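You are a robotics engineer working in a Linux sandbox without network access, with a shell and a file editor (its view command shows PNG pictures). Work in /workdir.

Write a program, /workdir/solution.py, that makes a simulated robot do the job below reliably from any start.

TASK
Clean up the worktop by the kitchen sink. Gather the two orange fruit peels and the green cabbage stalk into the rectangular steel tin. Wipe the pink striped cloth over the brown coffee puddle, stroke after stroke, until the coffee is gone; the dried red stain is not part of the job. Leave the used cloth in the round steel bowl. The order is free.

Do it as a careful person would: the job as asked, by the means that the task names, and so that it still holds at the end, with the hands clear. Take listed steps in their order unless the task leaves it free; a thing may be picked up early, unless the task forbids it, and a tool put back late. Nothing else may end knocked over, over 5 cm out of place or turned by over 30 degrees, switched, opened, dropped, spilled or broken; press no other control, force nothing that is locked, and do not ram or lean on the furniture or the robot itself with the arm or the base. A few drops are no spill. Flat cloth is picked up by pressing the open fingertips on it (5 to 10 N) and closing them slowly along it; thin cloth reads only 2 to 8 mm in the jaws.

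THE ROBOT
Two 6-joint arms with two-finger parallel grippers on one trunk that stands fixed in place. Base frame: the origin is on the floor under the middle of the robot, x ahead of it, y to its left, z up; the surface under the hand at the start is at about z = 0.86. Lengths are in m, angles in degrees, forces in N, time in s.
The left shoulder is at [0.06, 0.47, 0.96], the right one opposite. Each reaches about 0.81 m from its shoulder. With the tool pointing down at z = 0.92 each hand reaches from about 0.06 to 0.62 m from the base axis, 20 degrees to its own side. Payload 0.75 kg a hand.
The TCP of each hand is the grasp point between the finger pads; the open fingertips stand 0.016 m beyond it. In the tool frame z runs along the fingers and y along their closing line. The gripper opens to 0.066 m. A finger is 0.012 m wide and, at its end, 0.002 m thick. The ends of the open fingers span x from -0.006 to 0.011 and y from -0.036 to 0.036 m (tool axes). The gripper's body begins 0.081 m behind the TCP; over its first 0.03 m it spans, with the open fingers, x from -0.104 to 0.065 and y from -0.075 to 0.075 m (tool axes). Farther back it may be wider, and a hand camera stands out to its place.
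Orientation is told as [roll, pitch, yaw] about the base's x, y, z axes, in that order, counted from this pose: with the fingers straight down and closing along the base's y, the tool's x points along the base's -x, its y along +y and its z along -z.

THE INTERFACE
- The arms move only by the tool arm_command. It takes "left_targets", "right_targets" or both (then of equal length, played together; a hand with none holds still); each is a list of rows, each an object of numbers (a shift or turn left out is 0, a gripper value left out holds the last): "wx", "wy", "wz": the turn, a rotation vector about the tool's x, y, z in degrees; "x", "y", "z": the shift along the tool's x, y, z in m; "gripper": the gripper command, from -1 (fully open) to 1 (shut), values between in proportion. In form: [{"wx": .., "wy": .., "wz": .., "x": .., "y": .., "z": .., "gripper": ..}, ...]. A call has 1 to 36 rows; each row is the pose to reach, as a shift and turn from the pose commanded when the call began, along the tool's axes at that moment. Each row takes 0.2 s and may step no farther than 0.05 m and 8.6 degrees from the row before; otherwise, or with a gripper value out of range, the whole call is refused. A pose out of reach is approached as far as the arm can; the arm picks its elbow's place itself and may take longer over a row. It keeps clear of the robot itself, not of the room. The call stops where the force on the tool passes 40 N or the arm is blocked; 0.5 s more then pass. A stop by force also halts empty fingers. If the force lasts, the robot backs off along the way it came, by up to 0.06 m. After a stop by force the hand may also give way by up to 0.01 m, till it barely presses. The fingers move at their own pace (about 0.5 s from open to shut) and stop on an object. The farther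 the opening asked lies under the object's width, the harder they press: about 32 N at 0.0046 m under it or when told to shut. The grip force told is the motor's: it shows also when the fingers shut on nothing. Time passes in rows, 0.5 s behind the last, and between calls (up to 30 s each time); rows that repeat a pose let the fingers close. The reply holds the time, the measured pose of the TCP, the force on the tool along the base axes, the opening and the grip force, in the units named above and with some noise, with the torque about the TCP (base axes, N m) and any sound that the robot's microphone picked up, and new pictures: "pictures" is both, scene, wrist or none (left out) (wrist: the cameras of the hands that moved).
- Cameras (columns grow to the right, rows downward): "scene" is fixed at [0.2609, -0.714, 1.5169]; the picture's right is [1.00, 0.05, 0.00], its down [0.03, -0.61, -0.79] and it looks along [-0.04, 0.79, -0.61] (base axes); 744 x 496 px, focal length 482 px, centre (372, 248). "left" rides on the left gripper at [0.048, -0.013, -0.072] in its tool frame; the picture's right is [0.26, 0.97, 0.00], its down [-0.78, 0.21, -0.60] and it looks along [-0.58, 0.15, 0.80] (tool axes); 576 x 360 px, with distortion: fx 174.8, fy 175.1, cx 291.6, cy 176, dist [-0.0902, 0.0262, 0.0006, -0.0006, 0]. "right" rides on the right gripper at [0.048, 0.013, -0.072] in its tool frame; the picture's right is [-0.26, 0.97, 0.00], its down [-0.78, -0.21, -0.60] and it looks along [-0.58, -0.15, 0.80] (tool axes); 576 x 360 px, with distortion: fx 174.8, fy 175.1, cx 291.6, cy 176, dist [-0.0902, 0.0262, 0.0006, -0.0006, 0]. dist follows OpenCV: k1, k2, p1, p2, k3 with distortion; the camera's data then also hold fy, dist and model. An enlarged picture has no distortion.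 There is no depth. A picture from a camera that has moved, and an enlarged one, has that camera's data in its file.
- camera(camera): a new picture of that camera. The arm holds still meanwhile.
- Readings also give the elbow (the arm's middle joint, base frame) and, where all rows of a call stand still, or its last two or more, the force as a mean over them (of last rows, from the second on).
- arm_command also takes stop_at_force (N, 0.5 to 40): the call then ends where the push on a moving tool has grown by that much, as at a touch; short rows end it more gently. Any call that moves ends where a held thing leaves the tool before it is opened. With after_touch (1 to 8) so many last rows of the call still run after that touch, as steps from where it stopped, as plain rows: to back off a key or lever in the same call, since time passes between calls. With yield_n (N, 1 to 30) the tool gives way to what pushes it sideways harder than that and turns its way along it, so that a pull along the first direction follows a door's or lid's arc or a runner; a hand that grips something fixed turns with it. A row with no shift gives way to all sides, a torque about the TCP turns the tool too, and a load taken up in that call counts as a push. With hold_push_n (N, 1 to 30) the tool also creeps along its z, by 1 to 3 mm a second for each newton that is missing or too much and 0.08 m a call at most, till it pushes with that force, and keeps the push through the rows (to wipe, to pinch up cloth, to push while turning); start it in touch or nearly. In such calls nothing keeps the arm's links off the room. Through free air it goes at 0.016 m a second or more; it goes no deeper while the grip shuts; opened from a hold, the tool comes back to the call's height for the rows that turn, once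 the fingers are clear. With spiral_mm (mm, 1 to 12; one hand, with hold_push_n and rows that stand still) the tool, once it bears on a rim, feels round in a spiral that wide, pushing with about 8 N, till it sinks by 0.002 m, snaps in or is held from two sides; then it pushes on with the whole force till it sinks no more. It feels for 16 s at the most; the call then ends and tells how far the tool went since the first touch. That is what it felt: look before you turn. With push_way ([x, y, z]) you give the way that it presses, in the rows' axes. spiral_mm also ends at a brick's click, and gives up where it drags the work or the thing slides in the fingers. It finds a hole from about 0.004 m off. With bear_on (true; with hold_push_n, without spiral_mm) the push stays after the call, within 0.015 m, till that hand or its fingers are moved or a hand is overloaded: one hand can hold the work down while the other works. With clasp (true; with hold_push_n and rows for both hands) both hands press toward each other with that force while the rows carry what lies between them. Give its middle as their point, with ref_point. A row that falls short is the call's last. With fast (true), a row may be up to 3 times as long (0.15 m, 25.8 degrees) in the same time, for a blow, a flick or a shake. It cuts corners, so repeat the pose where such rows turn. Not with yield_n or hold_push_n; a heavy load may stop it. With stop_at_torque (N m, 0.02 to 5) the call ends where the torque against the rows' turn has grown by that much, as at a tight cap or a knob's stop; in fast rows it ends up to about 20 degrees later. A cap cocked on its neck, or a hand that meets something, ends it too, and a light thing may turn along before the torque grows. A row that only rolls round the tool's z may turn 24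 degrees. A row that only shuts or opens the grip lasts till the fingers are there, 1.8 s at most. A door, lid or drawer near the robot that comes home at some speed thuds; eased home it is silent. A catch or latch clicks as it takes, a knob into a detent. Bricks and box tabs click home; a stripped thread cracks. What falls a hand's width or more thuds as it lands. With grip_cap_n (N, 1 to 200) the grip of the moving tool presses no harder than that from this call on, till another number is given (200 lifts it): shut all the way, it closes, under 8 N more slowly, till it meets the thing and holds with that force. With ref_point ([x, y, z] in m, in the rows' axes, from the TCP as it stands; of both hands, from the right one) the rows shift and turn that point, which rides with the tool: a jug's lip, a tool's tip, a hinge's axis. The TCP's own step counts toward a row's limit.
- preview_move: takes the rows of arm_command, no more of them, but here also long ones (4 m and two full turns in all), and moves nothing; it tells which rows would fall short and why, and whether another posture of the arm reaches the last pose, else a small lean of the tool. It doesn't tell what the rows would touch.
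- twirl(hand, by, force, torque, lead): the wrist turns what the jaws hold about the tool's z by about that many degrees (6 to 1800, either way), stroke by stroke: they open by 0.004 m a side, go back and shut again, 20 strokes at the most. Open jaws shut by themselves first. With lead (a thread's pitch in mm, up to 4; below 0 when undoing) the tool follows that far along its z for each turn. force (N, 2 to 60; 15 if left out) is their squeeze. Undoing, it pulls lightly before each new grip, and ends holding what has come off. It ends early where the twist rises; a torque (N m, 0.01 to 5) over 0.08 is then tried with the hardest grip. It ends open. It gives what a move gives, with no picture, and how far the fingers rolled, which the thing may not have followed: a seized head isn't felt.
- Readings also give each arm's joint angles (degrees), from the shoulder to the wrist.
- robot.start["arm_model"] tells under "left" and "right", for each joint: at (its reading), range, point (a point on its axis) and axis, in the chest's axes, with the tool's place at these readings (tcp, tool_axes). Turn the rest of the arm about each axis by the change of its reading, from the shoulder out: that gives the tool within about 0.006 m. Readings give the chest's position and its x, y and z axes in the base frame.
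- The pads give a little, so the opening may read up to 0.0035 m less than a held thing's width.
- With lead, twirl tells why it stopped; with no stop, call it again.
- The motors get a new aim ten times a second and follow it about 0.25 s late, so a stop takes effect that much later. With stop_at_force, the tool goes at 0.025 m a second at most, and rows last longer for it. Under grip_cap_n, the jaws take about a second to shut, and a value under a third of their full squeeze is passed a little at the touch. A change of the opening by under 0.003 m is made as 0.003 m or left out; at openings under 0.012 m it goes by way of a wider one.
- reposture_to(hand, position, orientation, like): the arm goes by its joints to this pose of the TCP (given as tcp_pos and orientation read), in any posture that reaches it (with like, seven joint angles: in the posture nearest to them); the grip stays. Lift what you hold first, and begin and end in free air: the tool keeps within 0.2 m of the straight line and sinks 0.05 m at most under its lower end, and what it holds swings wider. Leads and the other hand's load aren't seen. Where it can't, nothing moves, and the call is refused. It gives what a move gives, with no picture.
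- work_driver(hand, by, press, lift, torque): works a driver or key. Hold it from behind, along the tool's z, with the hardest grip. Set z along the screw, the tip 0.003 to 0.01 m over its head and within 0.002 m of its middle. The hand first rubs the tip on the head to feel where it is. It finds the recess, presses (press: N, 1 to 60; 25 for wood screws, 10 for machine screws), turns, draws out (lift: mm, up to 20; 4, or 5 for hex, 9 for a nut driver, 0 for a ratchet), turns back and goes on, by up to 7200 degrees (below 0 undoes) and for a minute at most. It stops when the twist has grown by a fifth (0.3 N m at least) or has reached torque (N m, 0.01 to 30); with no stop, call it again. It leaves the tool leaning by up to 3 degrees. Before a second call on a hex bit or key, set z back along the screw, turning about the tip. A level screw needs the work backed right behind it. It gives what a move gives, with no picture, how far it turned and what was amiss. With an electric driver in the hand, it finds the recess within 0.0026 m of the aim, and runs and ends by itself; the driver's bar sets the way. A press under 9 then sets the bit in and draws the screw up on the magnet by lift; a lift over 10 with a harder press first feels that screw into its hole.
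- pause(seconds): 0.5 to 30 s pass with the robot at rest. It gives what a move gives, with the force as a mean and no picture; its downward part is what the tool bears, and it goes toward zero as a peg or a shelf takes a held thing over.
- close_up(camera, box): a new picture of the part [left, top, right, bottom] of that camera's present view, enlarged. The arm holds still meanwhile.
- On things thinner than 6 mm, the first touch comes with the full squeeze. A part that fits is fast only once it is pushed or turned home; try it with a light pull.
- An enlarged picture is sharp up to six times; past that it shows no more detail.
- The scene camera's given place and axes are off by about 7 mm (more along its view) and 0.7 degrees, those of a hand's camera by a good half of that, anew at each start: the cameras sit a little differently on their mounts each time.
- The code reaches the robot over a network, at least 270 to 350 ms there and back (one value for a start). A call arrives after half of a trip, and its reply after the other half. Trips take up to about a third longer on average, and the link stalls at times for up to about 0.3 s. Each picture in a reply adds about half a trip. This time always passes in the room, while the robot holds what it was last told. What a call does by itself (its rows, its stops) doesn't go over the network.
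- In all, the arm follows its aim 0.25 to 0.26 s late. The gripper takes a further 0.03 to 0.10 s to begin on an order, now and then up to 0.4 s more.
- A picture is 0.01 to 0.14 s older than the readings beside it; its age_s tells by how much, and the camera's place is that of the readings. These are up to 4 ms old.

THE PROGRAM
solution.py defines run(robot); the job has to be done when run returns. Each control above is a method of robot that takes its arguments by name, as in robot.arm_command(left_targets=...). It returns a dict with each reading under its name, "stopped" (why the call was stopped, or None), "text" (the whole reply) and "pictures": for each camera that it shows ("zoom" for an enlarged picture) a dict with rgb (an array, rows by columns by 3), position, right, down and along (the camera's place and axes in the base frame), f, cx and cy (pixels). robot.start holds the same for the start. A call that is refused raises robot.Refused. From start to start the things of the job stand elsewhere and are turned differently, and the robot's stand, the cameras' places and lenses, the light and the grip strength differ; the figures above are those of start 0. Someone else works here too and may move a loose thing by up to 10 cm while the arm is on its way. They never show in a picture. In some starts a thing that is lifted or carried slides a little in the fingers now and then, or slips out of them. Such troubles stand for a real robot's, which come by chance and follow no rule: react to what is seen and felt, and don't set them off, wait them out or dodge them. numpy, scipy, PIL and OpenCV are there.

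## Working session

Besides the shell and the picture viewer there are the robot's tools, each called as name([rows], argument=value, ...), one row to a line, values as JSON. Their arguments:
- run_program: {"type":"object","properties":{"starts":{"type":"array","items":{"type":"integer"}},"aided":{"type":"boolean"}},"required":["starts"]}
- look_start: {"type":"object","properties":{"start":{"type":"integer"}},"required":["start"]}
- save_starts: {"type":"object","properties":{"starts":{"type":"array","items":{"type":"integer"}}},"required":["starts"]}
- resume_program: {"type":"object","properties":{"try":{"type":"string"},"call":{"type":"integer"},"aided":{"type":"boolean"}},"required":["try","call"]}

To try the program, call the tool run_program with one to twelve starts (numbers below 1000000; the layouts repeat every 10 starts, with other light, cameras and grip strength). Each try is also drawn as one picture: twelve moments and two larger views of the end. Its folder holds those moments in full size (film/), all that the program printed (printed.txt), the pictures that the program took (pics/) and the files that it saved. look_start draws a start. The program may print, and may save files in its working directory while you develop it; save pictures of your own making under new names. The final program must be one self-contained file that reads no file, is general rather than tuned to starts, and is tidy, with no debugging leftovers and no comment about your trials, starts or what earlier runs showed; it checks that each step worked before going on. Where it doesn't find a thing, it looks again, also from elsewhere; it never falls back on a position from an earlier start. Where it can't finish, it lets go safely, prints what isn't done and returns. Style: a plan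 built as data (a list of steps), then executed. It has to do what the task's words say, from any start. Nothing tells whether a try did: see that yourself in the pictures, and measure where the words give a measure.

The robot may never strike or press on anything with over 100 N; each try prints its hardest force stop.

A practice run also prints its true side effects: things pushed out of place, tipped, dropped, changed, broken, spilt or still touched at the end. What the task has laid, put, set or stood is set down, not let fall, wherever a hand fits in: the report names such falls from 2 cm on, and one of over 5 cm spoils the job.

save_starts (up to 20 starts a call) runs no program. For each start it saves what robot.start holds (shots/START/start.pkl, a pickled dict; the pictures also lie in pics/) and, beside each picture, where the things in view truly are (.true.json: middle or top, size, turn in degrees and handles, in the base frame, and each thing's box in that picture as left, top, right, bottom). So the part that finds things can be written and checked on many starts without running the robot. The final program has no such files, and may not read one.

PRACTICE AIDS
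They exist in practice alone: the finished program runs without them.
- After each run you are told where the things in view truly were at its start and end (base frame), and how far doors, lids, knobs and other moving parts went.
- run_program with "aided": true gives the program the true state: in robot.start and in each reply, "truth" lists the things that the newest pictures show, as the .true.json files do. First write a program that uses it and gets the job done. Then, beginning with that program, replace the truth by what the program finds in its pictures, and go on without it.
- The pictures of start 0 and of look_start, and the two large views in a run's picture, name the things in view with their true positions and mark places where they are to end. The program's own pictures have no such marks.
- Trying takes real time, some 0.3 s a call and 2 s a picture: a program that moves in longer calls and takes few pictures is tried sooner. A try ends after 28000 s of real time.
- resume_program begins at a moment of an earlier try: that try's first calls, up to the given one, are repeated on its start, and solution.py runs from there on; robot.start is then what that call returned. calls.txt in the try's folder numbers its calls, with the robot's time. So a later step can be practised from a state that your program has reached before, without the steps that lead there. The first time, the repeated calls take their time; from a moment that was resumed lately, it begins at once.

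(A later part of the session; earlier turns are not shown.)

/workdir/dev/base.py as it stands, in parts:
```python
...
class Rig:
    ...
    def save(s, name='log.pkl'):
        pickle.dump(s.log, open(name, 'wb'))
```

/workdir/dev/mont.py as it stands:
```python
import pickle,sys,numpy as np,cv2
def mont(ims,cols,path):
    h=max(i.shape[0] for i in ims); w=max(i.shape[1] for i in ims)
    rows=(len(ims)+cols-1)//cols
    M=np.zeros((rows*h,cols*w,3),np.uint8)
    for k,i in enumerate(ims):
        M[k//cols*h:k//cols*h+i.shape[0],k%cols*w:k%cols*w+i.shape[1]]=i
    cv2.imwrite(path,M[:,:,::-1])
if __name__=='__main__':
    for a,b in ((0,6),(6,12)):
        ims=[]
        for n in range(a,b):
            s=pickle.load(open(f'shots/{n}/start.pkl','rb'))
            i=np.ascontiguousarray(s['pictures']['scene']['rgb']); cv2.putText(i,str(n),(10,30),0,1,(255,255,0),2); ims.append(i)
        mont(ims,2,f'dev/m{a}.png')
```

run_program(starts=[31670,52481,7342,418903,66154,2875,804296,15537,390018,74269], aided=false)

```text
start 31670: the program ran to its end; ended at 308 s after 138 calls; force stops 0; side effects: none; picture: runs/024_start31670/film.png
truly, at the start (base frame, m): fruit peel middle [0.274, 0.105, 0.867], turned -106.0 degrees; steel loaf tin middle [0.374, 0.268, 0.89], turned 46.0 degrees; cabbage stalk middle [0.334, 0.104, 0.867], turned -90.0 degrees; fruit peel middle [0.403, 0.114, 0.867], turned -63.0 degrees; dish cloth middle [0.353, -0.203, 0.861], its own corners [[0.279, -0.123, 0.861], [0.274, -0.272, 0.862], [0.424, -0.28, 0.861], [0.428, -0.13, 0.862]], 100% lying open; scrap bowl middle [0.34, -0.03, 0.88], turned -90.0 degrees; UV steriliser start button middle [0.474, 0.16, 1.175], slid to -0.0 (shut 0.0, open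 0.002); food waste dryer start button middle [0.468, -0.23, 1.03], slid to -0.0 (shut 0.0, open 0.002); steriliser door middle [0.466, 0.276, 1.009], turned to 0.0 degrees (shut 0.0, open 100.0); food waste dryer lid middle [0.598, -0.17, 1.124], turned to -0.0 degrees (shut 0.0, open 95.0); food waste dryer middle [0.6, -0.17, 0.97], turned -90.0 degrees; dishwasher program dial middle [0.256, -0.098, 0.737], turned to 0.0 degrees (shut 0.0, open 240.0); UV steriliser middle [0.615, 0.28, 1.035], turned -90.0 degrees
truly, at the end (base frame, m): fruit peel middle [0.335, 0.309, 0.871], turned -139.0 degrees; steel loaf tin middle [0.372, 0.27, 0.89], turned 45.0 degrees; cabbage stalk middle [0.363, 0.277, 0.871], turned -137.0 degrees; fruit peel middle [0.366, 0.27, 0.885], turned -132.0 degrees; dish cloth middle [0.335, -0.024, 0.881], its own corners [[0.307, 0.032, 0.891], [0.324, -0.05, 0.867], [0.346, -0.053, 0.867], [0.361, 0.032, 0.871]], 31% lying open; scrap bowl middle [0.34, -0.03, 0.88], turned -90.0 degrees; food waste dryer start button middle [0.468, -0.23, 1.03], slid to -0.0 (shut 0.0, open 0.002); steriliser door middle [0.466, 0.276, 1.009], turned to 0.0 degrees (shut 0.0, open 100.0); dial middle [0.43, 0.58, 0.908], turned to 0.0 degrees (shut 0.0, open 355.0); UV steriliser start button middle [0.474, 0.16, 1.175], slid to -0.0 (shut 0.0, open 0.002); kitchen timer middle [0.43, 0.58, 0.877], turned -90.0 degrees; food waste dryer lid middle [0.598, -0.17, 1.124], turned to -0.0 degrees (shut 0.0, open 95.0); gas hob front left knob middle [0.365, 0.675, 0.88], turned to 0.0 degrees (shut 0.0, open 160.0); food waste dryer middle [0.6, -0.17, 0.97], turned -90.0 degrees; UV steriliser middle [0.615, 0.28, 1.035], turned -90.0 degrees; gas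 hob back left knob middle [0.485, 0.675, 0.88], turned to 0.0 degrees (shut 0.0, open 160.0)
truly, parts that move: UV steriliser start button slides from 0 (shut) to 2 (open) mm: -0 at the start, -0 to -0 on the way, -0 at the end; food waste dryer start button slides from 0 (shut) to 2 (open) mm: -0 at the start, -0 to -0 on the way, -0 at the end; steriliser door turns from 0 (shut) to 100 (open) degrees: 0 at the start, 0 to 0 on the way, 0 at the end; food waste dryer lid turns from 0 (shut) to 95 (open) degrees: -0 at the start, -0 to -0 on the way, -0 at the end; dishwasher program dial turns from 0 (shut) to 240 (open) degrees: 0 at the start, 0 to 0 on the way, 0 at the end; dial turns from 0 (shut) to 355 (open) degrees: 0 at the start, 0 to 0 on the way, 0 at the end; cutlery drawer slides from 0 (shut) to 390 (open) mm: 0 at the start, 0 to 0 on the way, 0 at the end; utensil drawer slides from 0 (shut) to 390 (open) mm: 0 at the start, 0 to 0 on the way, 0 at the end
All done.

start 52481: the program ran to its end; ended at 308 s after 127 calls; force stops 0; side effects: none; picture: runs/024_start52481/film.png
truly, at the start (base frame, m): fruit peel middle [0.329, 0.049, 0.867], turned -90.0 degrees; steel loaf tin middle [0.394, 0.256, 0.89], turned -25.0 degrees; cabbage stalk middle [0.391, 0.057, 0.867], turned 88.0 degrees; fruit peel middle [0.439, 0.049, 0.867], turned -90.0 degrees; dish cloth middle [0.403, -0.253, 0.861], its own corners [[0.329, -0.173, 0.861], [0.324, -0.322, 0.862], [0.474, -0.33, 0.861], [0.478, -0.18, 0.862]], 100% lying open; scrap bowl middle [0.39, -0.08, 0.88], turned -90.0 degrees; UV steriliser start button middle [0.524, 0.11, 1.175], slid to -0.0 (shut 0.0, open 0.002); food waste dryer start button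 middle [0.518, -0.28, 1.03], slid to -0.0 (shut 0.0, open 0.002); steriliser door middle [0.516, 0.226, 1.009], turned to 0.0 degrees (shut 0.0, open 100.0); food waste dryer lid middle [0.648, -0.22, 1.124], turned to -0.0 degrees (shut 0.0, open 95.0); dishwasher program dial middle [0.306, -0.148, 0.737], turned to 0.0 degrees (shut 0.0, open 240.0); food waste dryer middle [0.65, -0.22, 0.97], turned -90.0 degrees; UV steriliser middle [0.665, 0.23, 1.035], turned -90.0 degrees
truly, at the end (base frame, m): fruit peel middle [0.382, 0.232, 0.871], turned -30.0 degrees; steel loaf tin middle [0.396, 0.255, 0.89], turned -25.0 degrees; cabbage stalk middle [0.406, 0.268, 0.871], turned -25.0 degrees; fruit peel middle [0.388, 0.243, 0.885], turned -15.0 degrees; dish cloth middle [0.385, -0.073, 0.875], its own corners [[0.341, -0.03, 0.878], [0.356, -0.07, 0.867], [0.413, -0.137, 0.867], [0.394, -0.01, 0.876]], 36% lying open; scrap bowl middle [0.39, -0.08, 0.88], turned -90.0 degrees; food waste dryer start button middle [0.518, -0.28, 1.03], slid to -0.0 (shut 0.0, open 0.002); steriliser door middle [0.516, 0.226, 1.009], turned to 0.0 degrees (shut 0.0, open 100.0); UV steriliser start button middle [0.524, 0.11, 1.175], slid to -0.0 (shut 0.0, open 0.002); dial middle [0.48, 0.53, 0.908], turned to 0.0 degrees (shut 0.0, open 355.0); kitchen timer middle [0.48, 0.53, 0.877], turned -90.0 degrees; food waste dryer lid middle [0.648, -0.22, 1.124], turned to -0.0 degrees (shut 0.0, open 95.0); pepper mill middle [0.6, 0.5, 0.95], turned -90.0 degrees; gas hob front left knob middle [0.415, 0.625, 0.88], turned to 0.0 degrees (shut 0.0, open 160.0); UV steriliser middle [0.665, 0.23, 1.035], turned -90.0 degrees; food waste dryer middle [0.65, -0.22, 0.97], turned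 -90.0 degrees
truly, parts that move: UV steriliser start button slides from 0 (shut) to 2 (open) mm: -0 at the start, -0 to -0 on the way, -0 at the end; food waste dryer start button slides from 0 (shut) to 2 (open) mm: -0 at the start, -0 to -0 on the way, -0 at the end; steriliser door turns from 0 (shut) to 100 (open) degrees: 0 at the start, 0 to 0 on the way, 0 at the end; food waste dryer lid turns from 0 (shut) to 95 (open) degrees: -0 at the start, -0 to -0 on the way, -0 at the end; dishwasher program dial turns from 0 (shut) to 240 (open) degrees: 0 at the start, 0 to 0 on the way, 0 at the end; dishwasher start button slides from 0 (shut) to 2 (open) mm: -0 at the start, -0 to -0 on the way, -0 at the end; dial turns from 0 (shut) to 355 (open) degrees: 0 at the start, 0 to 0 on the way, 0 at the end; cutlery drawer slides from 0 (shut) to 390 (open) mm: 0 at the start, 0 to 0 on the way, 0 at the end
All done.

start 7342: the program ran to its end; ended at 310 s after 140 calls; force stops 0; side effects: none; picture: runs/024_start7342/film.png
truly, at the start (base frame, m): fruit peel middle [0.279, 0.099, 0.867], turned -90.0 degrees; steel loaf tin middle [0.341, 0.222, 0.89], turned -86.0 degrees; cabbage stalk middle [0.334, 0.104, 0.867], turned -90.0 degrees; fruit peel middle [0.402, 0.091, 0.867], turned 30.0 degrees; dish cloth middle [0.353, -0.203, 0.861], its own corners [[0.279, -0.123, 0.861], [0.274, -0.272, 0.862], [0.424, -0.28, 0.861], [0.428, -0.13, 0.862]], 100% lying open; scrap bowl middle [0.34, -0.03, 0.88], turned -90.0 degrees; UV steriliser start button middle [0.474, 0.16, 1.175], slid to -0.0 (shut 0.0, open 0.002); food waste dryer start button middle [0.468, -0.23, 1.03], slid to -0.0 (shut 0.0, open 0.002); steriliser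 door middle [0.466, 0.276, 1.009], turned to 0.0 degrees (shut 0.0, open 100.0); food waste dryer lid middle [0.598, -0.17, 1.124], turned to -0.0 degrees (shut 0.0, open 95.0); dishwasher program dial middle [0.256, -0.098, 0.737], turned to 0.0 degrees (shut 0.0, open 240.0); food waste dryer middle [0.6, -0.17, 0.97], turned -90.0 degrees; UV steriliser middle [0.615, 0.28, 1.035], turned -90.0 degrees
truly, at the end (base frame, m): fruit peel middle [0.297, 0.218, 0.871], turned -85.0 degrees; steel loaf tin middle [0.339, 0.223, 0.89], turned -86.0 degrees; cabbage stalk middle [0.384, 0.223, 0.871], turned -84.0 degrees; fruit peel middle [0.349, 0.221, 0.871], turned 90.0 degrees; dish cloth middle [0.342, -0.027, 0.88], its own corners [[0.341, 0.042, 0.879], [0.324, -0.045, 0.867], [0.369, -0.051, 0.867], [0.346, 0.023, 0.867]], 31% lying open; scrap bowl middle [0.34, -0.03, 0.88], turned -90.0 degrees; food waste dryer start button middle [0.468, -0.23, 1.03], slid to -0.0 (shut 0.0, open 0.002); steriliser door middle [0.466, 0.276, 1.009], turned to 0.0 degrees (shut 0.0, open 100.0); dial middle [0.43, 0.58, 0.908], turned to 0.0 degrees (shut 0.0, open 355.0); UV steriliser start button middle [0.474, 0.16, 1.175], slid to -0.0 (shut 0.0, open 0.002); kitchen timer middle [0.43, 0.58, 0.877], turned -90.0 degrees; food waste dryer lid middle [0.598, -0.17, 1.124], turned to -0.0 degrees (shut 0.0, open 95.0); pepper mill middle [0.55, 0.55, 0.95], turned -90.0 degrees; gas hob front left knob middle [0.365, 0.675, 0.88], turned to 0.0 degrees (shut 0.0, open 160.0); UV steriliser middle [0.615, 0.28, 1.035], turned -90.0 degrees; food waste dryer middle [0.6, -0.17, 0.97], turned -90.0 degrees
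truly, parts that move: UV steriliser start button slides from 0 (shut) to 2 (open) mm: -0 at the start, -0 to -0 on the way, -0 at the end; food waste dryer start button slides from 0 (shut) to 2 (open) mm: -0 at the start, -0 to -0 on the way, -0 at the end; steriliser door turns from 0 (shut) to 100 (open) degrees: 0 at the start, 0 to 0 on the way, 0 at the end; food waste dryer lid turns from 0 (shut) to 95 (open) degrees: -0 at the start, -0 to -0 on the way, -0 at the end; dishwasher program dial turns from 0 (shut) to 240 (open) degrees: 0 at the start, 0 to 0 on the way, 0 at the end; cutlery drawer slides from 0 (shut) to 390 (open) mm: 0 at the start, 0 to 0 on the way, 0 at the end; utensil drawer slides from 0 (shut) to 390 (open) mm: 0 at the start, 0 to 0 on the way, 0 at the end; dial turns from 0 (shut) to 355 (open) degrees: 0 at the start, 0 to 0 on the way, 0 at the end
All done.

start 418903: the program ran to its end; ended at 303 s after 138 calls; force stops 0; side effects: none; picture: runs/024_start418903/film.png
truly, at the start (base frame, m): fruit peel middle [0.326, 0.056, 0.867], turned 122.0 degrees; steel loaf tin middle [0.398, 0.211, 0.89], turned -33.0 degrees; cabbage stalk middle [0.384, 0.054, 0.867], turned -90.0 degrees; fruit peel middle [0.458, 0.062, 0.867], turned -85.0 degrees; dish cloth middle [0.403, -0.253, 0.861], its own corners [[0.329, -0.173, 0.861], [0.324, -0.322, 0.862], [0.474, -0.33, 0.861], [0.478, -0.18, 0.862]], 100% lying open; scrap bowl middle [0.421, -0.086, 0.88], turned 2.0 degrees; food waste dryer start button middle [0.518, -0.28, 1.03], slid to -0.0 (shut 0.0, open 0.002); steriliser door middle [0.516, 0.226, 1.009], turned to 0.0 degrees (shut 0.0, open 100.0); food waste dryer lid middle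 [0.648, -0.22, 1.124], turned to -0.0 degrees (shut 0.0, open 95.0); dishwasher program dial middle [0.306, -0.148, 0.737], turned to 0.0 degrees (shut 0.0, open 240.0); food waste dryer middle [0.65, -0.22, 0.97], turned -90.0 degrees; UV steriliser middle [0.665, 0.23, 1.035], turned -90.0 degrees
truly, at the end (base frame, m): fruit peel middle [0.378, 0.182, 0.871], turned 147.0 degrees; steel loaf tin middle [0.398, 0.211, 0.89], turned -34.0 degrees; cabbage stalk middle [0.4, 0.22, 0.871], turned -36.0 degrees; fruit peel middle [0.392, 0.204, 0.885], turned -33.0 degrees; dish cloth middle [0.415, -0.08, 0.882], its own corners [[0.39, -0.028, 0.874], [0.379, -0.119, 0.869], [0.444, -0.116, 0.867], [0.423, -0.034, 0.867]], 31% lying open; scrap bowl middle [0.421, -0.086, 0.88], turned 2.0 degrees; food waste dryer start button middle [0.518, -0.28, 1.03], slid to -0.0 (shut 0.0, open 0.002); steriliser door middle [0.516, 0.226, 1.009], turned to 0.0 degrees (shut 0.0, open 100.0); dial middle [0.48, 0.53, 0.908], turned to 0.0 degrees (shut 0.0, open 355.0); kitchen timer middle [0.48, 0.53, 0.877], turned -90.0 degrees; food waste dryer lid middle [0.648, -0.22, 1.124], turned to -0.0 degrees (shut 0.0, open 95.0); pepper mill middle [0.6, 0.5, 0.95], turned -90.0 degrees; gas hob front left knob middle [0.415, 0.625, 0.88], turned to 0.0 degrees (shut 0.0, open 160.0); UV steriliser middle [0.665, 0.23, 1.035], turned -90.0 degrees; food waste dryer middle [0.65, -0.22, 0.97], turned -90.0 degrees; gas hob back left knob middle [0.535, 0.625, 0.88], turned to 0.0 degrees (shut 0.0, open 160.0)
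truly, parts that move: food waste dryer start button slides from 0 (shut) to 2 (open) mm: -0 at the start, -0 to -0 on the way, -0 at the end; steriliser door turns from 0 (shut) to 100 (open) degrees: 0 at the start, 0 to 0 on the way, 0 at the end; food waste dryer lid turns from 0 (shut) to 95 (open) degrees: -0 at the start, -0 to -0 on the way, -0 at the end; dishwasher program dial turns from 0 (shut) to 240 (open) degrees: 0 at the start, 0 to 0 on the way, 0 at the end; dishwasher start button slides from 0 (shut) to 2 (open) mm: -0 at the start, -0 to -0 on the way, -0 at the end; UV steriliser start button slides from 0 (shut) to 2 (open) mm: -0 at the start, -0 to -0 on the way, -0 at the end; dial turns from 0 (shut) to 355 (open) degrees: 0 at the start, 0 to 0 on the way, 0 at the end; cutlery drawer slides from 0 (shut) to 390 (open) mm: 0 at the start, 0 to 0 on the way, 0 at the end
All done.

start 66154: the program ran to its end; ended at 304 s after 138 calls; force stops 0; side effects: none; picture: runs/024_start66154/film.png
truly, at the start (base frame, m): fruit peel middle [0.27, 0.118, 0.867], turned -103.0 degrees; steel loaf tin middle [0.351, 0.287, 0.89], turned 119.0 degrees; cabbage stalk middle [0.334, 0.104, 0.867], turned -90.0 degrees; fruit peel middle [0.42, 0.122, 0.867], turned -114.0 degrees; dish cloth middle [0.353, -0.203, 0.861], its own corners [[0.279, -0.123, 0.861], [0.274, -0.272, 0.862], [0.424, -0.28, 0.861], [0.428, -0.13, 0.862]], 100% lying open; scrap bowl middle [0.337, -0.038, 0.88], turned 179.0 degrees; UV steriliser start button middle [0.474, 0.16, 1.175], slid to -0.0 (shut 0.0, open 0.002); food waste dryer start button middle [0.468, -0.23, 1.03], slid to -0.0 (shut 0.0, open 0.002); steriliser door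 middle [0.466, 0.276, 1.009], turned to 0.0 degrees (shut 0.0, open 100.0); food waste dryer lid middle [0.598, -0.17, 1.124], turned to -0.0 degrees (shut 0.0, open 95.0); food waste dryer middle [0.6, -0.17, 0.97], turned -90.0 degrees; dishwasher program dial middle [0.256, -0.098, 0.737], turned to 0.0 degrees (shut 0.0, open 240.0); UV steriliser middle [0.615, 0.28, 1.035], turned -90.0 degrees
truly, at the end (base frame, m): fruit peel middle [0.318, 0.272, 0.871], turned -68.0 degrees; steel loaf tin middle [0.351, 0.287, 0.89], turned 119.0 degrees; cabbage stalk middle [0.376, 0.302, 0.871], turned -63.0 degrees; fruit peel middle [0.347, 0.289, 0.871], turned 108.0 degrees; dish cloth middle [0.338, -0.026, 0.886], its own corners [[0.313, 0.019, 0.868], [0.305, -0.046, 0.869], [0.332, -0.1, 0.867], [0.346, 0.022, 0.867]], 32% lying open; scrap bowl middle [0.337, -0.038, 0.88], turned 179.0 degrees; food waste dryer start button middle [0.468, -0.23, 1.03], slid to -0.0 (shut 0.0, open 0.002); steriliser door middle [0.466, 0.276, 1.009], turned to 0.0 degrees (shut 0.0, open 100.0); dial middle [0.43, 0.58, 0.908], turned to 0.0 degrees (shut 0.0, open 355.0); kitchen timer middle [0.43, 0.58, 0.877], turned -90.0 degrees; food waste dryer lid middle [0.598, -0.17, 1.124], turned to -0.0 degrees (shut 0.0, open 95.0); pepper mill middle [0.55, 0.55, 0.95], turned -90.0 degrees; gas hob front left knob middle [0.365, 0.675, 0.88], turned to 0.0 degrees (shut 0.0, open 160.0); food waste dryer middle [0.6, -0.17, 0.97], turned -90.0 degrees; UV steriliser middle [0.615, 0.28, 1.035], turned -90.0 degrees; dishwasher program dial middle [0.256, -0.098, 0.737], turned to 0.0 degrees (shut 0.0, open 240.0)
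truly, parts that move: UV steriliser start button slides from 0 (shut) to 2 (open) mm: -0 at the start, -0 to -0 on the way, -0 at the end; food waste dryer start button slides from 0 (shut) to 2 (open) mm: -0 at the start, -0 to -0 on the way, -0 at the end; steriliser door turns from 0 (shut) to 100 (open) degrees: 0 at the start, 0 to 0 on the way, 0 at the end; food waste dryer lid turns from 0 (shut) to 95 (open) degrees: -0 at the start, -0 to -0 on the way, -0 at the end; dishwasher program dial turns from 0 (shut) to 240 (open) degrees: 0 at the start, 0 to 0 on the way, 0 at the end; dial turns from 0 (shut) to 355 (open) degrees: 0 at the start, 0 to 0 on the way, 0 at the end; cutlery drawer slides from 0 (shut) to 390 (open) mm: 0 at the start, 0 to 0 on the way, 0 at the end; utensil drawer slides from 0 (shut) to 390 (open) mm: 0 at the start, 0 to 0 on the way, 0 at the end
All done.

start 2875: the program ran to its end; ended at 289 s after 134 calls; force stops 0; side effects: none; picture: runs/024_start2875/film.png
truly, at the start (base frame, m): fruit peel middle [0.229, 0.099, 0.867], turned -90.0 degrees; steel loaf tin middle [0.27, 0.185, 0.89], turned -91.0 degrees; cabbage stalk middle [0.284, 0.104, 0.867], turned -90.0 degrees; fruit peel middle [0.352, 0.099, 0.867], turned -90.0 degrees; dish cloth middle [0.303, -0.203, 0.861], its own corners [[0.229, -0.123, 0.861], [0.224, -0.272, 0.862], [0.374, -0.28, 0.861], [0.378, -0.13, 0.862]], 100% lying open; scrap bowl middle [0.29, -0.03, 0.88], turned -90.0 degrees; food waste dryer start button middle [0.418, -0.23, 1.03], slid to -0.0 (shut 0.0, open 0.002); UV steriliser start button middle [0.423, 0.16, 1.175], slid to -0.0 (shut 0.0, open 0.002); food waste dryer lid middle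 [0.548, -0.17, 1.124], turned to -0.0 degrees (shut 0.0, open 95.0); steriliser door middle [0.416, 0.276, 1.009], turned to 0.0 degrees (shut 0.0, open 100.0); food waste dryer middle [0.55, -0.17, 0.97], turned -90.0 degrees; UV steriliser middle [0.565, 0.28, 1.035], turned -90.0 degrees; dishwasher program dial middle [0.206, -0.098, 0.737], turned to 0.0 degrees (shut 0.0, open 240.0)
truly, at the end (base frame, m): fruit peel middle [0.225, 0.185, 0.871], turned -93.0 degrees; steel loaf tin middle [0.268, 0.187, 0.89], turned -92.0 degrees; cabbage stalk middle [0.291, 0.185, 0.871], turned -93.0 degrees; fruit peel middle [0.262, 0.183, 0.878], turned -92.0 degrees; dish cloth middle [0.276, -0.022, 0.879], its own corners [[0.24, 0.013, 0.876], [0.241, -0.059, 0.868], [0.29, -0.08, 0.867], [0.29, 0.035, 0.871]], 32% lying open; scrap bowl middle [0.29, -0.03, 0.88], turned -90.0 degrees; food waste dryer start button middle [0.418, -0.23, 1.03], slid to -0.0 (shut 0.0, open 0.002); steriliser door middle [0.416, 0.276, 1.009], turned to 0.0 degrees (shut 0.0, open 100.0); dial middle [0.38, 0.58, 0.908], turned to 0.0 degrees (shut 0.0, open 355.0); UV steriliser start button middle [0.423, 0.16, 1.175], slid to -0.0 (shut 0.0, open 0.002); kitchen timer middle [0.38, 0.58, 0.877], turned -90.0 degrees; food waste dryer lid middle [0.548, -0.17, 1.124], turned to -0.0 degrees (shut 0.0, open 95.0); pepper mill middle [0.5, 0.55, 0.95], turned -90.0 degrees; gas hob front left knob middle [0.315, 0.675, 0.88], turned to 0.0 degrees (shut 0.0, open 160.0); UV steriliser middle [0.565, 0.28, 1.035], turned -90.0 degrees; food waste dryer middle [0.55, -0.17, 0.97], turned -90.0 degrees
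truly, parts that move: food waste dryer start button slides from 0 (shut) to 2 (open) mm: -0 at the start, -0 to -0 on the way, -0 at the end; UV steriliser start button slides from 0 (shut) to 2 (open) mm: -0 at the start, -0 to -0 on the way, -0 at the end; food waste dryer lid turns from 0 (shut) to 95 (open) degrees: -0 at the start, -0 to -0 on the way, -0 at the end; steriliser door turns from 0 (shut) to 100 (open) degrees: 0 at the start, 0 to 0 on the way, 0 at the end; dishwasher program dial turns from 0 (shut) to 240 (open) degrees: 0 at the start, 0 to 0 on the way, 0 at the end; cutlery drawer slides from 0 (shut) to 390 (open) mm: 0 at the start, 0 to 0 on the way, 0 at the end; dial turns from 0 (shut) to 355 (open) degrees: 0 at the start, 0 to 0 on the way, 0 at the end; gas hob front left knob turns from 0 (shut) to 160 (open) degrees: 0 at the start, 0 to 0 on the way, 0 at the end
All done.

start 804296: the program ran to its end; ended at 320 s after 137 calls; force stops 0; side effects: none; picture: runs/024_start804296/film.png
truly, at the start (base frame, m): fruit peel middle [0.279, 0.049, 0.867], turned -90.0 degrees; steel loaf tin middle [0.348, 0.246, 0.89], turned 41.0 degrees; cabbage stalk middle [0.334, 0.054, 0.867], turned -90.0 degrees; fruit peel middle [0.401, 0.043, 0.867], turned -31.0 degrees; dish cloth middle [0.353, -0.253, 0.861], its own corners [[0.279, -0.173, 0.861], [0.274, -0.322, 0.862], [0.424, -0.33, 0.861], [0.428, -0.18, 0.862]], 100% lying open; scrap bowl middle [0.359, -0.086, 0.88], turned -6.0 degrees; food waste dryer start button middle [0.468, -0.28, 1.03], slid to -0.0 (shut 0.0, open 0.002); UV steriliser start button middle [0.473, 0.11, 1.175], slid to -0.0 (shut 0.0, open 0.002); steriliser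 door middle [0.466, 0.226, 1.009], turned to 0.0 degrees (shut 0.0, open 100.0); food waste dryer lid middle [0.598, -0.22, 1.124], turned to -0.0 degrees (shut 0.0, open 95.0); food waste dryer middle [0.6, -0.22, 0.97], turned -90.0 degrees; UV steriliser middle [0.615, 0.23, 1.035], turned -90.0 degrees; dishwasher program dial middle [0.256, -0.148, 0.737], turned to 0.0 degrees (shut 0.0, open 240.0)
truly, at the end (base frame, m): fruit peel middle [0.318, 0.284, 0.871], turned 43.0 degrees; steel loaf tin middle [0.348, 0.246, 0.89], turned 42.0 degrees; cabbage stalk middle [0.377, 0.221, 0.871], turned -138.0 degrees; fruit peel middle [0.346, 0.254, 0.871], turned 42.0 degrees; dish cloth middle [0.359, -0.081, 0.878], its own corners [[0.347, -0.025, 0.867], [0.309, -0.113, 0.873], [0.381, -0.137, 0.871], [0.382, -0.035, 0.867]], 32% lying open; scrap bowl middle [0.359, -0.086, 0.88], turned -6.0 degrees; food waste dryer start button middle [0.468, -0.28, 1.03], slid to -0.0 (shut 0.0, open 0.002); steriliser door middle [0.466, 0.226, 1.009], turned to 0.0 degrees (shut 0.0, open 100.0); dial middle [0.43, 0.53, 0.908], turned to 0.0 degrees (shut 0.0, open 355.0); UV steriliser start button middle [0.473, 0.11, 1.175], slid to -0.0 (shut 0.0, open 0.002); kitchen timer middle [0.43, 0.53, 0.877], turned -90.0 degrees; food waste dryer lid middle [0.598, -0.22, 1.124], turned to -0.0 degrees (shut 0.0, open 95.0); pepper mill middle [0.55, 0.5, 0.95], turned -90.0 degrees; gas hob front left knob middle [0.365, 0.625, 0.88], turned to 0.0 degrees (shut 0.0, open 160.0); UV steriliser middle [0.615, 0.23, 1.035], turned -90.0 degrees; food waste dryer middle [0.6, -0.22, 0.97], turned -90.0 degrees
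truly, parts that move: food waste dryer start button slides from 0 (shut) to 2 (open) mm: -0 at the start, -0 to -0 on the way, -0 at the end; UV steriliser start button slides from 0 (shut) to 2 (open) mm: -0 at the start, -0 to -0 on the way, -0 at the end; steriliser door turns from 0 (shut) to 100 (open) degrees: 0 at the start, 0 to 0 on the way, 0 at the end; food waste dryer lid turns from 0 (shut) to 95 (open) degrees: -0 at the start, -0 to -0 on the way, -0 at the end; dishwasher program dial turns from 0 (shut) to 240 (open) degrees: 0 at the start, 0 to 0 on the way, 0 at the end; dishwasher start button slides from 0 (shut) to 2 (open) mm: -0 at the start, -0 to -0 on the way, -0 at the end; dial turns from 0 (shut) to 355 (open) degrees: 0 at the start, 0 to 0 on the way, 0 at the end; cutlery drawer slides from 0 (shut) to 390 (open) mm: 0 at the start, 0 to 0 on the way, 0 at the end
All done.

start 15537: the program ran to its end; ended at 323 s after 140 calls; force stops 0; side effects: none; picture: runs/024_start15537/film.png
truly, at the start (base frame, m): fruit peel middle [0.276, 0.143, 0.867], turned -136.0 degrees; steel loaf tin middle [0.308, 0.278, 0.89], turned 27.0 degrees; cabbage stalk middle [0.284, 0.054, 0.867], turned -90.0 degrees; fruit peel middle [0.348, 0.074, 0.867], turned -21.0 degrees; dish cloth middle [0.303, -0.253, 0.861], its own corners [[0.229, -0.173, 0.861], [0.224, -0.322, 0.862], [0.374, -0.33, 0.861], [0.378, -0.18, 0.862]], 100% lying open; scrap bowl middle [0.29, -0.08, 0.88], turned -90.0 degrees; UV steriliser start button middle [0.424, 0.11, 1.175], slid to -0.0 (shut 0.0, open 0.002); food waste dryer start button middle [0.418, -0.28, 1.03], slid to -0.0 (shut 0.0, open 0.002); steriliser door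 middle [0.416, 0.226, 1.009], turned to 0.0 degrees (shut 0.0, open 100.0); food waste dryer lid middle [0.548, -0.22, 1.124], turned to -0.0 degrees (shut 0.0, open 95.0); food waste dryer middle [0.55, -0.22, 0.97], turned -90.0 degrees; UV steriliser middle [0.565, 0.23, 1.035], turned -90.0 degrees
truly, at the end (base frame, m): fruit peel middle [0.3, 0.305, 0.871], turned 21.0 degrees; steel loaf tin middle [0.308, 0.278, 0.89], turned 27.0 degrees; cabbage stalk middle [0.323, 0.251, 0.871], turned -156.0 degrees; fruit peel middle [0.312, 0.275, 0.879], turned -157.0 degrees; dish cloth middle [0.284, -0.073, 0.879], its own corners [[0.243, -0.026, 0.874], [0.278, -0.099, 0.867], [0.284, -0.143, 0.867], [0.302, -0.013, 0.875]], 32% lying open; scrap bowl middle [0.29, -0.08, 0.88], turned -90.0 degrees; food waste dryer start button middle [0.418, -0.28, 1.03], slid to -0.0 (shut 0.0, open 0.002); steriliser door middle [0.416, 0.226, 1.009], turned to 0.0 degrees (shut 0.0, open 100.0); dial middle [0.38, 0.53, 0.908], turned to 0.0 degrees (shut 0.0, open 355.0); UV steriliser start button middle [0.424, 0.11, 1.175], slid to -0.0 (shut 0.0, open 0.002); kitchen timer middle [0.38, 0.53, 0.877], turned -90.0 degrees; food waste dryer lid middle [0.548, -0.22, 1.124], turned to -0.0 degrees (shut 0.0, open 95.0); pepper mill middle [0.5, 0.5, 0.95], turned -90.0 degrees; gas hob front left knob middle [0.315, 0.625, 0.88], turned to 0.0 degrees (shut 0.0, open 160.0); food waste dryer middle [0.55, -0.22, 0.97], turned -90.0 degrees; UV steriliser middle [0.565, 0.23, 1.035], turned -90.0 degrees
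truly, parts that move: UV steriliser start button slides from 0 (shut) to 2 (open) mm: -0 at the start, -0 to -0 on the way, -0 at the end; food waste dryer start button slides from 0 (shut) to 2 (open) mm: -0 at the start, -0 to -0 on the way, -0 at the end; steriliser door turns from 0 (shut) to 100 (open) degrees: 0 at the start, 0 to 0 on the way, 0 at the end; food waste dryer lid turns from 0 (shut) to 95 (open) degrees: -0 at the start, -0 to -0 on the way, -0 at the end; dishwasher program dial turns from 0 (shut) to 240 (open) degrees: 0 at the start, 0 to 0 on the way, 0 at the end; cutlery drawer slides from 0 (shut) to 390 (open) mm: 0 at the start, 0 to 0 on the way, 0 at the end; dial turns from 0 (shut) to 355 (open) degrees: 0 at the start, 0 to 0 on the way, 0 at the end; gas hob front left knob turns from 0 (shut) to 160 (open) degrees: 0 at the start, 0 to 0 on the way, 0 at the end
All done.

start 390018: the program ran to its end; ended at 354 s after 154 calls; force stops 0; side effects: none; picture: runs/024_start390018/film.png
truly, at the start (base frame, m): fruit peel middle [0.229, 0.049, 0.867], turned -90.0 degrees; steel loaf tin middle [0.304, 0.197, 0.89], turned 77.0 degrees; cabbage stalk middle [0.29, 0.066, 0.867], turned 15.0 degrees; fruit peel middle [0.376, 0.033, 0.867], turned 173.0 degrees; dish cloth middle [0.303, -0.253, 0.861], its own corners [[0.229, -0.173, 0.861], [0.224, -0.322, 0.862], [0.374, -0.33, 0.861], [0.378, -0.18, 0.862]], 100% lying open; scrap bowl middle [0.29, -0.08, 0.88], turned -90.0 degrees; food waste dryer start button middle [0.418, -0.28, 1.03], slid to -0.0 (shut 0.0, open 0.002); UV steriliser start button middle [0.424, 0.11, 1.175], slid to -0.0 (shut 0.0, open 0.002); steriliser door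 middle [0.416, 0.226, 1.009], turned to 0.0 degrees (shut 0.0, open 100.0); food waste dryer lid middle [0.548, -0.22, 1.124], turned to -0.0 degrees (shut 0.0, open 95.0); food waste dryer middle [0.55, -0.22, 0.97], turned -90.0 degrees; UV steriliser middle [0.565, 0.23, 1.035], turned -90.0 degrees
truly, at the end (base frame, m): fruit peel middle [0.261, 0.207, 0.871], turned -101.0 degrees; steel loaf tin middle [0.303, 0.197, 0.89], turned 77.0 degrees; cabbage stalk middle [0.321, 0.198, 0.871], turned 69.0 degrees; fruit peel middle [0.29, 0.201, 0.88], turned -106.0 degrees; dish cloth middle [0.286, -0.073, 0.881], its own corners [[0.245, -0.026, 0.873], [0.299, -0.077, 0.867], [0.298, -0.142, 0.867], [0.294, -0.018, 0.87]], 28% lying open; scrap bowl middle [0.29, -0.08, 0.88], turned -90.0 degrees; food waste dryer start button middle [0.418, -0.28, 1.03], slid to -0.0 (shut 0.0, open 0.002); steriliser door middle [0.416, 0.226, 1.009], turned to 0.0 degrees (shut 0.0, open 100.0); dial middle [0.38, 0.53, 0.908], turned to 0.0 degrees (shut 0.0, open 355.0); UV steriliser start button middle [0.424, 0.11, 1.175], slid to -0.0 (shut 0.0, open 0.002); kitchen timer middle [0.38, 0.53, 0.877], turned -90.0 degrees; food waste dryer lid middle [0.548, -0.22, 1.124], turned to -0.0 degrees (shut 0.0, open 95.0); pepper mill middle [0.5, 0.5, 0.95], turned -90.0 degrees; gas hob front left knob middle [0.315, 0.625, 0.88], turned to 0.0 degrees (shut 0.0, open 160.0); food waste dryer middle [0.55, -0.22, 0.97], turned -90.0 degrees; UV steriliser middle [0.565, 0.23, 1.035], turned -90.0 degrees
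truly, parts that move: food waste dryer start button slides from 0 (shut) to 2 (open) mm: -0 at the start, -0 to -0 on the way, -0 at the end; UV steriliser start button slides from 0 (shut) to 2 (open) mm: -0 at the start, -0 to -0 on the way, -0 at the end; steriliser door turns from 0 (shut) to 100 (open) degrees: 0 at the start, 0 to 0 on the way, 0 at the end; food waste dryer lid turns from 0 (shut) to 95 (open) degrees: -0 at the start, -0 to -0 on the way, -0 at the end; dishwasher program dial turns from 0 (shut) to 240 (open) degrees: 0 at the start, 0 to 0 on the way, 0 at the end; dial turns from 0 (shut) to 355 (open) degrees: 0 at the start, 0 to 0 on the way, 0 at the end; cutlery drawer slides from 0 (shut) to 390 (open) mm: 0 at the start, 0 to 0 on the way, 0 at the end; gas hob front left knob turns from 0 (shut) to 160 (open) degrees: 0 at the start, 0 to 0 on the way, 0 at the end
All done.

start 74269: the program ran to its end; ended at 298 s after 138 calls; force stops 0; side effects: none; picture: runs/024_start74269/film.png
truly, at the start (base frame, m): fruit peel middle [0.279, 0.149, 0.867], turned -90.0 degrees; steel loaf tin middle [0.375, 0.377, 0.89], turned 145.0 degrees; cabbage stalk middle [0.412, 0.243, 0.867], turned 48.0 degrees; fruit peel middle [0.302, 0.243, 0.867], turned 143.0 degrees; dish cloth middle [0.353, -0.153, 0.861], its own corners [[0.279, -0.073, 0.861], [0.274, -0.222, 0.862], [0.424, -0.23, 0.861], [0.428, -0.08, 0.862]], 100% lying open; scrap bowl middle [0.34, 0.02, 0.88], turned -90.0 degrees; UV steriliser start button middle [0.473, 0.21, 1.175], slid to -0.0 (shut 0.0, open 0.002); steriliser door middle [0.466, 0.326, 1.009], turned to 0.0 degrees (shut 0.0, open 100.0); food waste dryer start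 button middle [0.468, -0.18, 1.03], slid to -0.0 (shut 0.0, open 0.002); UV steriliser middle [0.615, 0.33, 1.035], turned -90.0 degrees; steel flask middle [0.375, -0.588, 0.766], turned -90.0 degrees; left drip tray middle [0.693, -0.672, 1.183], slid to 0.0 (shut 0.0, open 0.19); food waste dryer lid middle [0.598, -0.12, 1.124], turned to -0.0 degrees (shut 0.0, open 95.0); dishwasher program dial middle [0.256, -0.048, 0.737], turned to 0.0 degrees (shut 0.0, open 240.0)
truly, at the end (base frame, m): steel loaf tin middle [0.375, 0.377, 0.89], turned 145.0 degrees; cabbage stalk middle [0.362, 0.35, 0.899], turned -36.0 degrees; fruit peel middle [0.363, 0.362, 0.885], turned 152.0 degrees; dish cloth middle [0.333, 0.028, 0.881], its own corners [[0.3, 0.07, 0.867], [0.288, 0.021, 0.871], [0.347, -0.017, 0.869], [0.343, 0.084, 0.87]], 32% lying open; scrap bowl middle [0.34, 0.02, 0.88], turned -90.0 degrees; food waste dryer start button middle [0.468, -0.18, 1.03], slid to -0.0 (shut 0.0, open 0.002); steriliser door middle [0.466, 0.326, 1.009], turned to 0.0 degrees (shut 0.0, open 100.0); dial middle [0.43, 0.63, 0.908], turned to 0.0 degrees (shut 0.0, open 355.0); UV steriliser start button middle [0.473, 0.21, 1.175], slid to -0.0 (shut 0.0, open 0.002); kitchen timer middle [0.43, 0.63, 0.877], turned -90.0 degrees; food waste dryer lid middle [0.598, -0.12, 1.124], turned to -0.0 degrees (shut 0.0, open 95.0); pepper mill middle [0.55, 0.6, 0.95], turned -90.0 degrees; gas hob front left knob middle [0.365, 0.725, 0.88], turned to 0.0 degrees (shut 0.0, open 160.0); food waste dryer middle [0.6, -0.12, 0.97], turned -90.0 degrees; UV steriliser middle [0.615, 0.33, 1.035], turned -90.0 degrees; dishwasher program dial middle [0.256, -0.048, 0.737],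 turned to 0.0 degrees (shut 0.0, open 240.0)
truly, parts that move: UV steriliser start button slides from 0 (shut) to 2 (open) mm: -0 at the start, -0 to -0 on the way, -0 at the end; steriliser door turns from 0 (shut) to 100 (open) degrees: 0 at the start, 0 to 0 on the way, 0 at the end; food waste dryer start button slides from 0 (shut) to 2 (open) mm: -0 at the start, -0 to -0 on the way, -0 at the end; left drip tray slides from 0 (shut) to 190 (open) mm: 0 at the start, 0 to 0 on the way, 0 at the end; food waste dryer lid turns from 0 (shut) to 95 (open) degrees: -0 at the start, -0 to -0 on the way, -0 at the end; dishwasher program dial turns from 0 (shut) to 240 (open) degrees: 0 at the start, 0 to 0 on the way, 0 at the end; dial turns from 0 (shut) to 355 (open) degrees: 0 at the start, 0 to 0 on the way, 0 at the end; cutlery drawer slides from 0 (shut) to 390 (open) mm: 0 at the start, 0 to 0 on the way, 0 at the end
All done.
```

```bash
cd /workdir && python dev/coffee.py 024; for d in runs/024_*; do echo $d; cat $d/printed.txt; done; ls runs/024_start74269 runs/024_start74269/film; ls runs/024_start74269/pics | grep png | tail -60 | tr '\n' ' '
```

```text
024_start15537 puddle 30 cm2 | after: 159_right.png in sight 1.00 max tint 0.008
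024_start2875 puddle 31 cm2 | after: 150_right.png in sight 1.00 max tint 0.012
024_start31670 puddle 33 cm2 | after: 157_right.png in sight 1.00 max tint 0.009
024_start390018 puddle 30 cm2 | after: 174_right.png in sight 0.97 max tint 0.006
024_start418903 puddle 34 cm2 | after: 158_right.png in sight 1.00 max tint 0.006
024_start52481 puddle 33 cm2 | after: 146_right.png in sight 0.96 max tint 0.009
024_start66154 puddle 31 cm2 | after: 156_right.png in sight 1.00 max tint 0.008
024_start7342 puddle 32 cm2 | after: 159_right.png in sight 1.00 max tint 0.007
024_start74269 puddle 29 cm2 | after: 159_right.png in sight 1.00 max tint 0.012
024_start804296 puddle 35 cm2 | after: 156_right.png in sight 1.00 max tint 0.011
runs/024_start15537
All done.
runs/024_start2875
All done.
runs/024_start31670
All done.
runs/024_start390018
All done.
runs/024_start418903
All done.
runs/024_start52481
All done.
runs/024_start66154
All done.
runs/024_start7342
All done.
runs/024_start74269
All done.
runs/024_start804296
All done.
runs/024_start74269:
calls.txt
film
film.png
pics
printed.txt
solution.py

runs/024_start74269/film:
00_0s.png
01_21s.png
02_42s.png
03_60s.png
04_78s.png
05_96s.png
06_129s.png
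07_153s.png
08_180s.png
09_212s.png
10_257s.png
11_298s.png
000_left.png 000_right.png 000_scene.png 003_left.png 006_left.png 008_left.png 011_left.png 015_left.png 019_left.png 026_left.png 029_left.png 031_left.png 038_left.png 041_left.png 045_left.png 048_left.png 056_left.png 059_left.png 061_left.png 068_left.png 071_left.png 075_left.png 078_left.png 090_left.png 093_left.png 097_left.png 106_left.png 111_left.png 113_left.png 119_left.png 121_left.png 123_left.png 126_left.png 128_left.png 132_right.png 134_right.png 138_right.png 154_right.png 157_right.png 159_right.png 161_right.png 163_right.png 170_right.png 
```

View /workdir/runs/024_start74269/film.png

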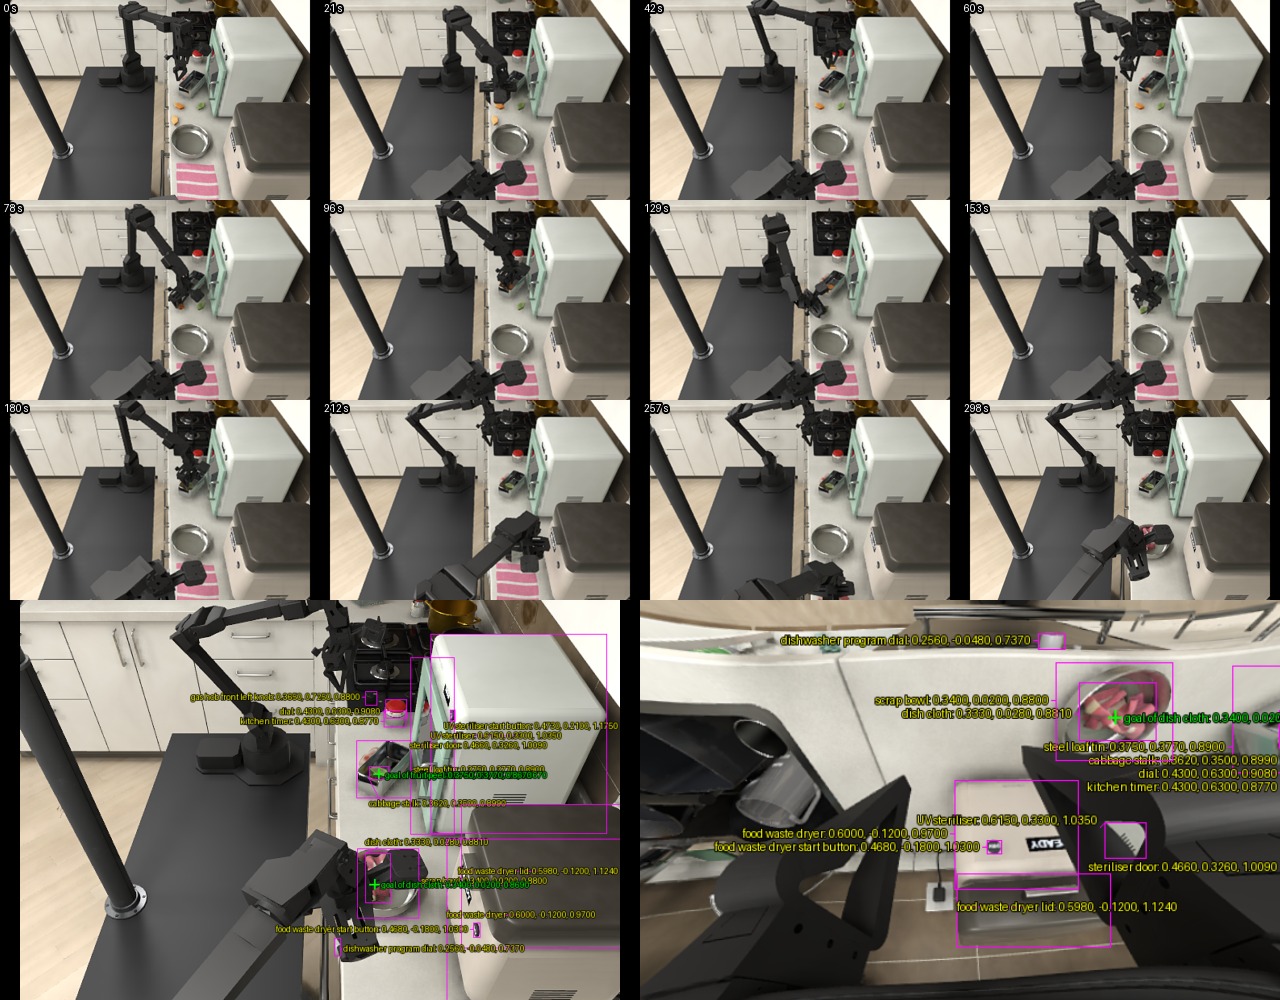

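```bash
cd /workdir && python - <<'E'
from PIL import Image, ImageDraw
d='runs/024_start74269/pics/'
names=['029_left','031_left','059_left','061_left','090_left','093_left','121_left','123_left','126_left']
W=Image.new('RGB',(576*3,360*3))
for i,n in enumerate(names):
    im=Image.open(d+n+'.png').convert('RGB'); ImageDraw.Draw(im).text((5,5),n,fill=(255,255,0)); W.paste(im,(576*(i%3),360*(i//3)))
W.save('dev/tin74269.png')
E
```

```text
(no output)
```

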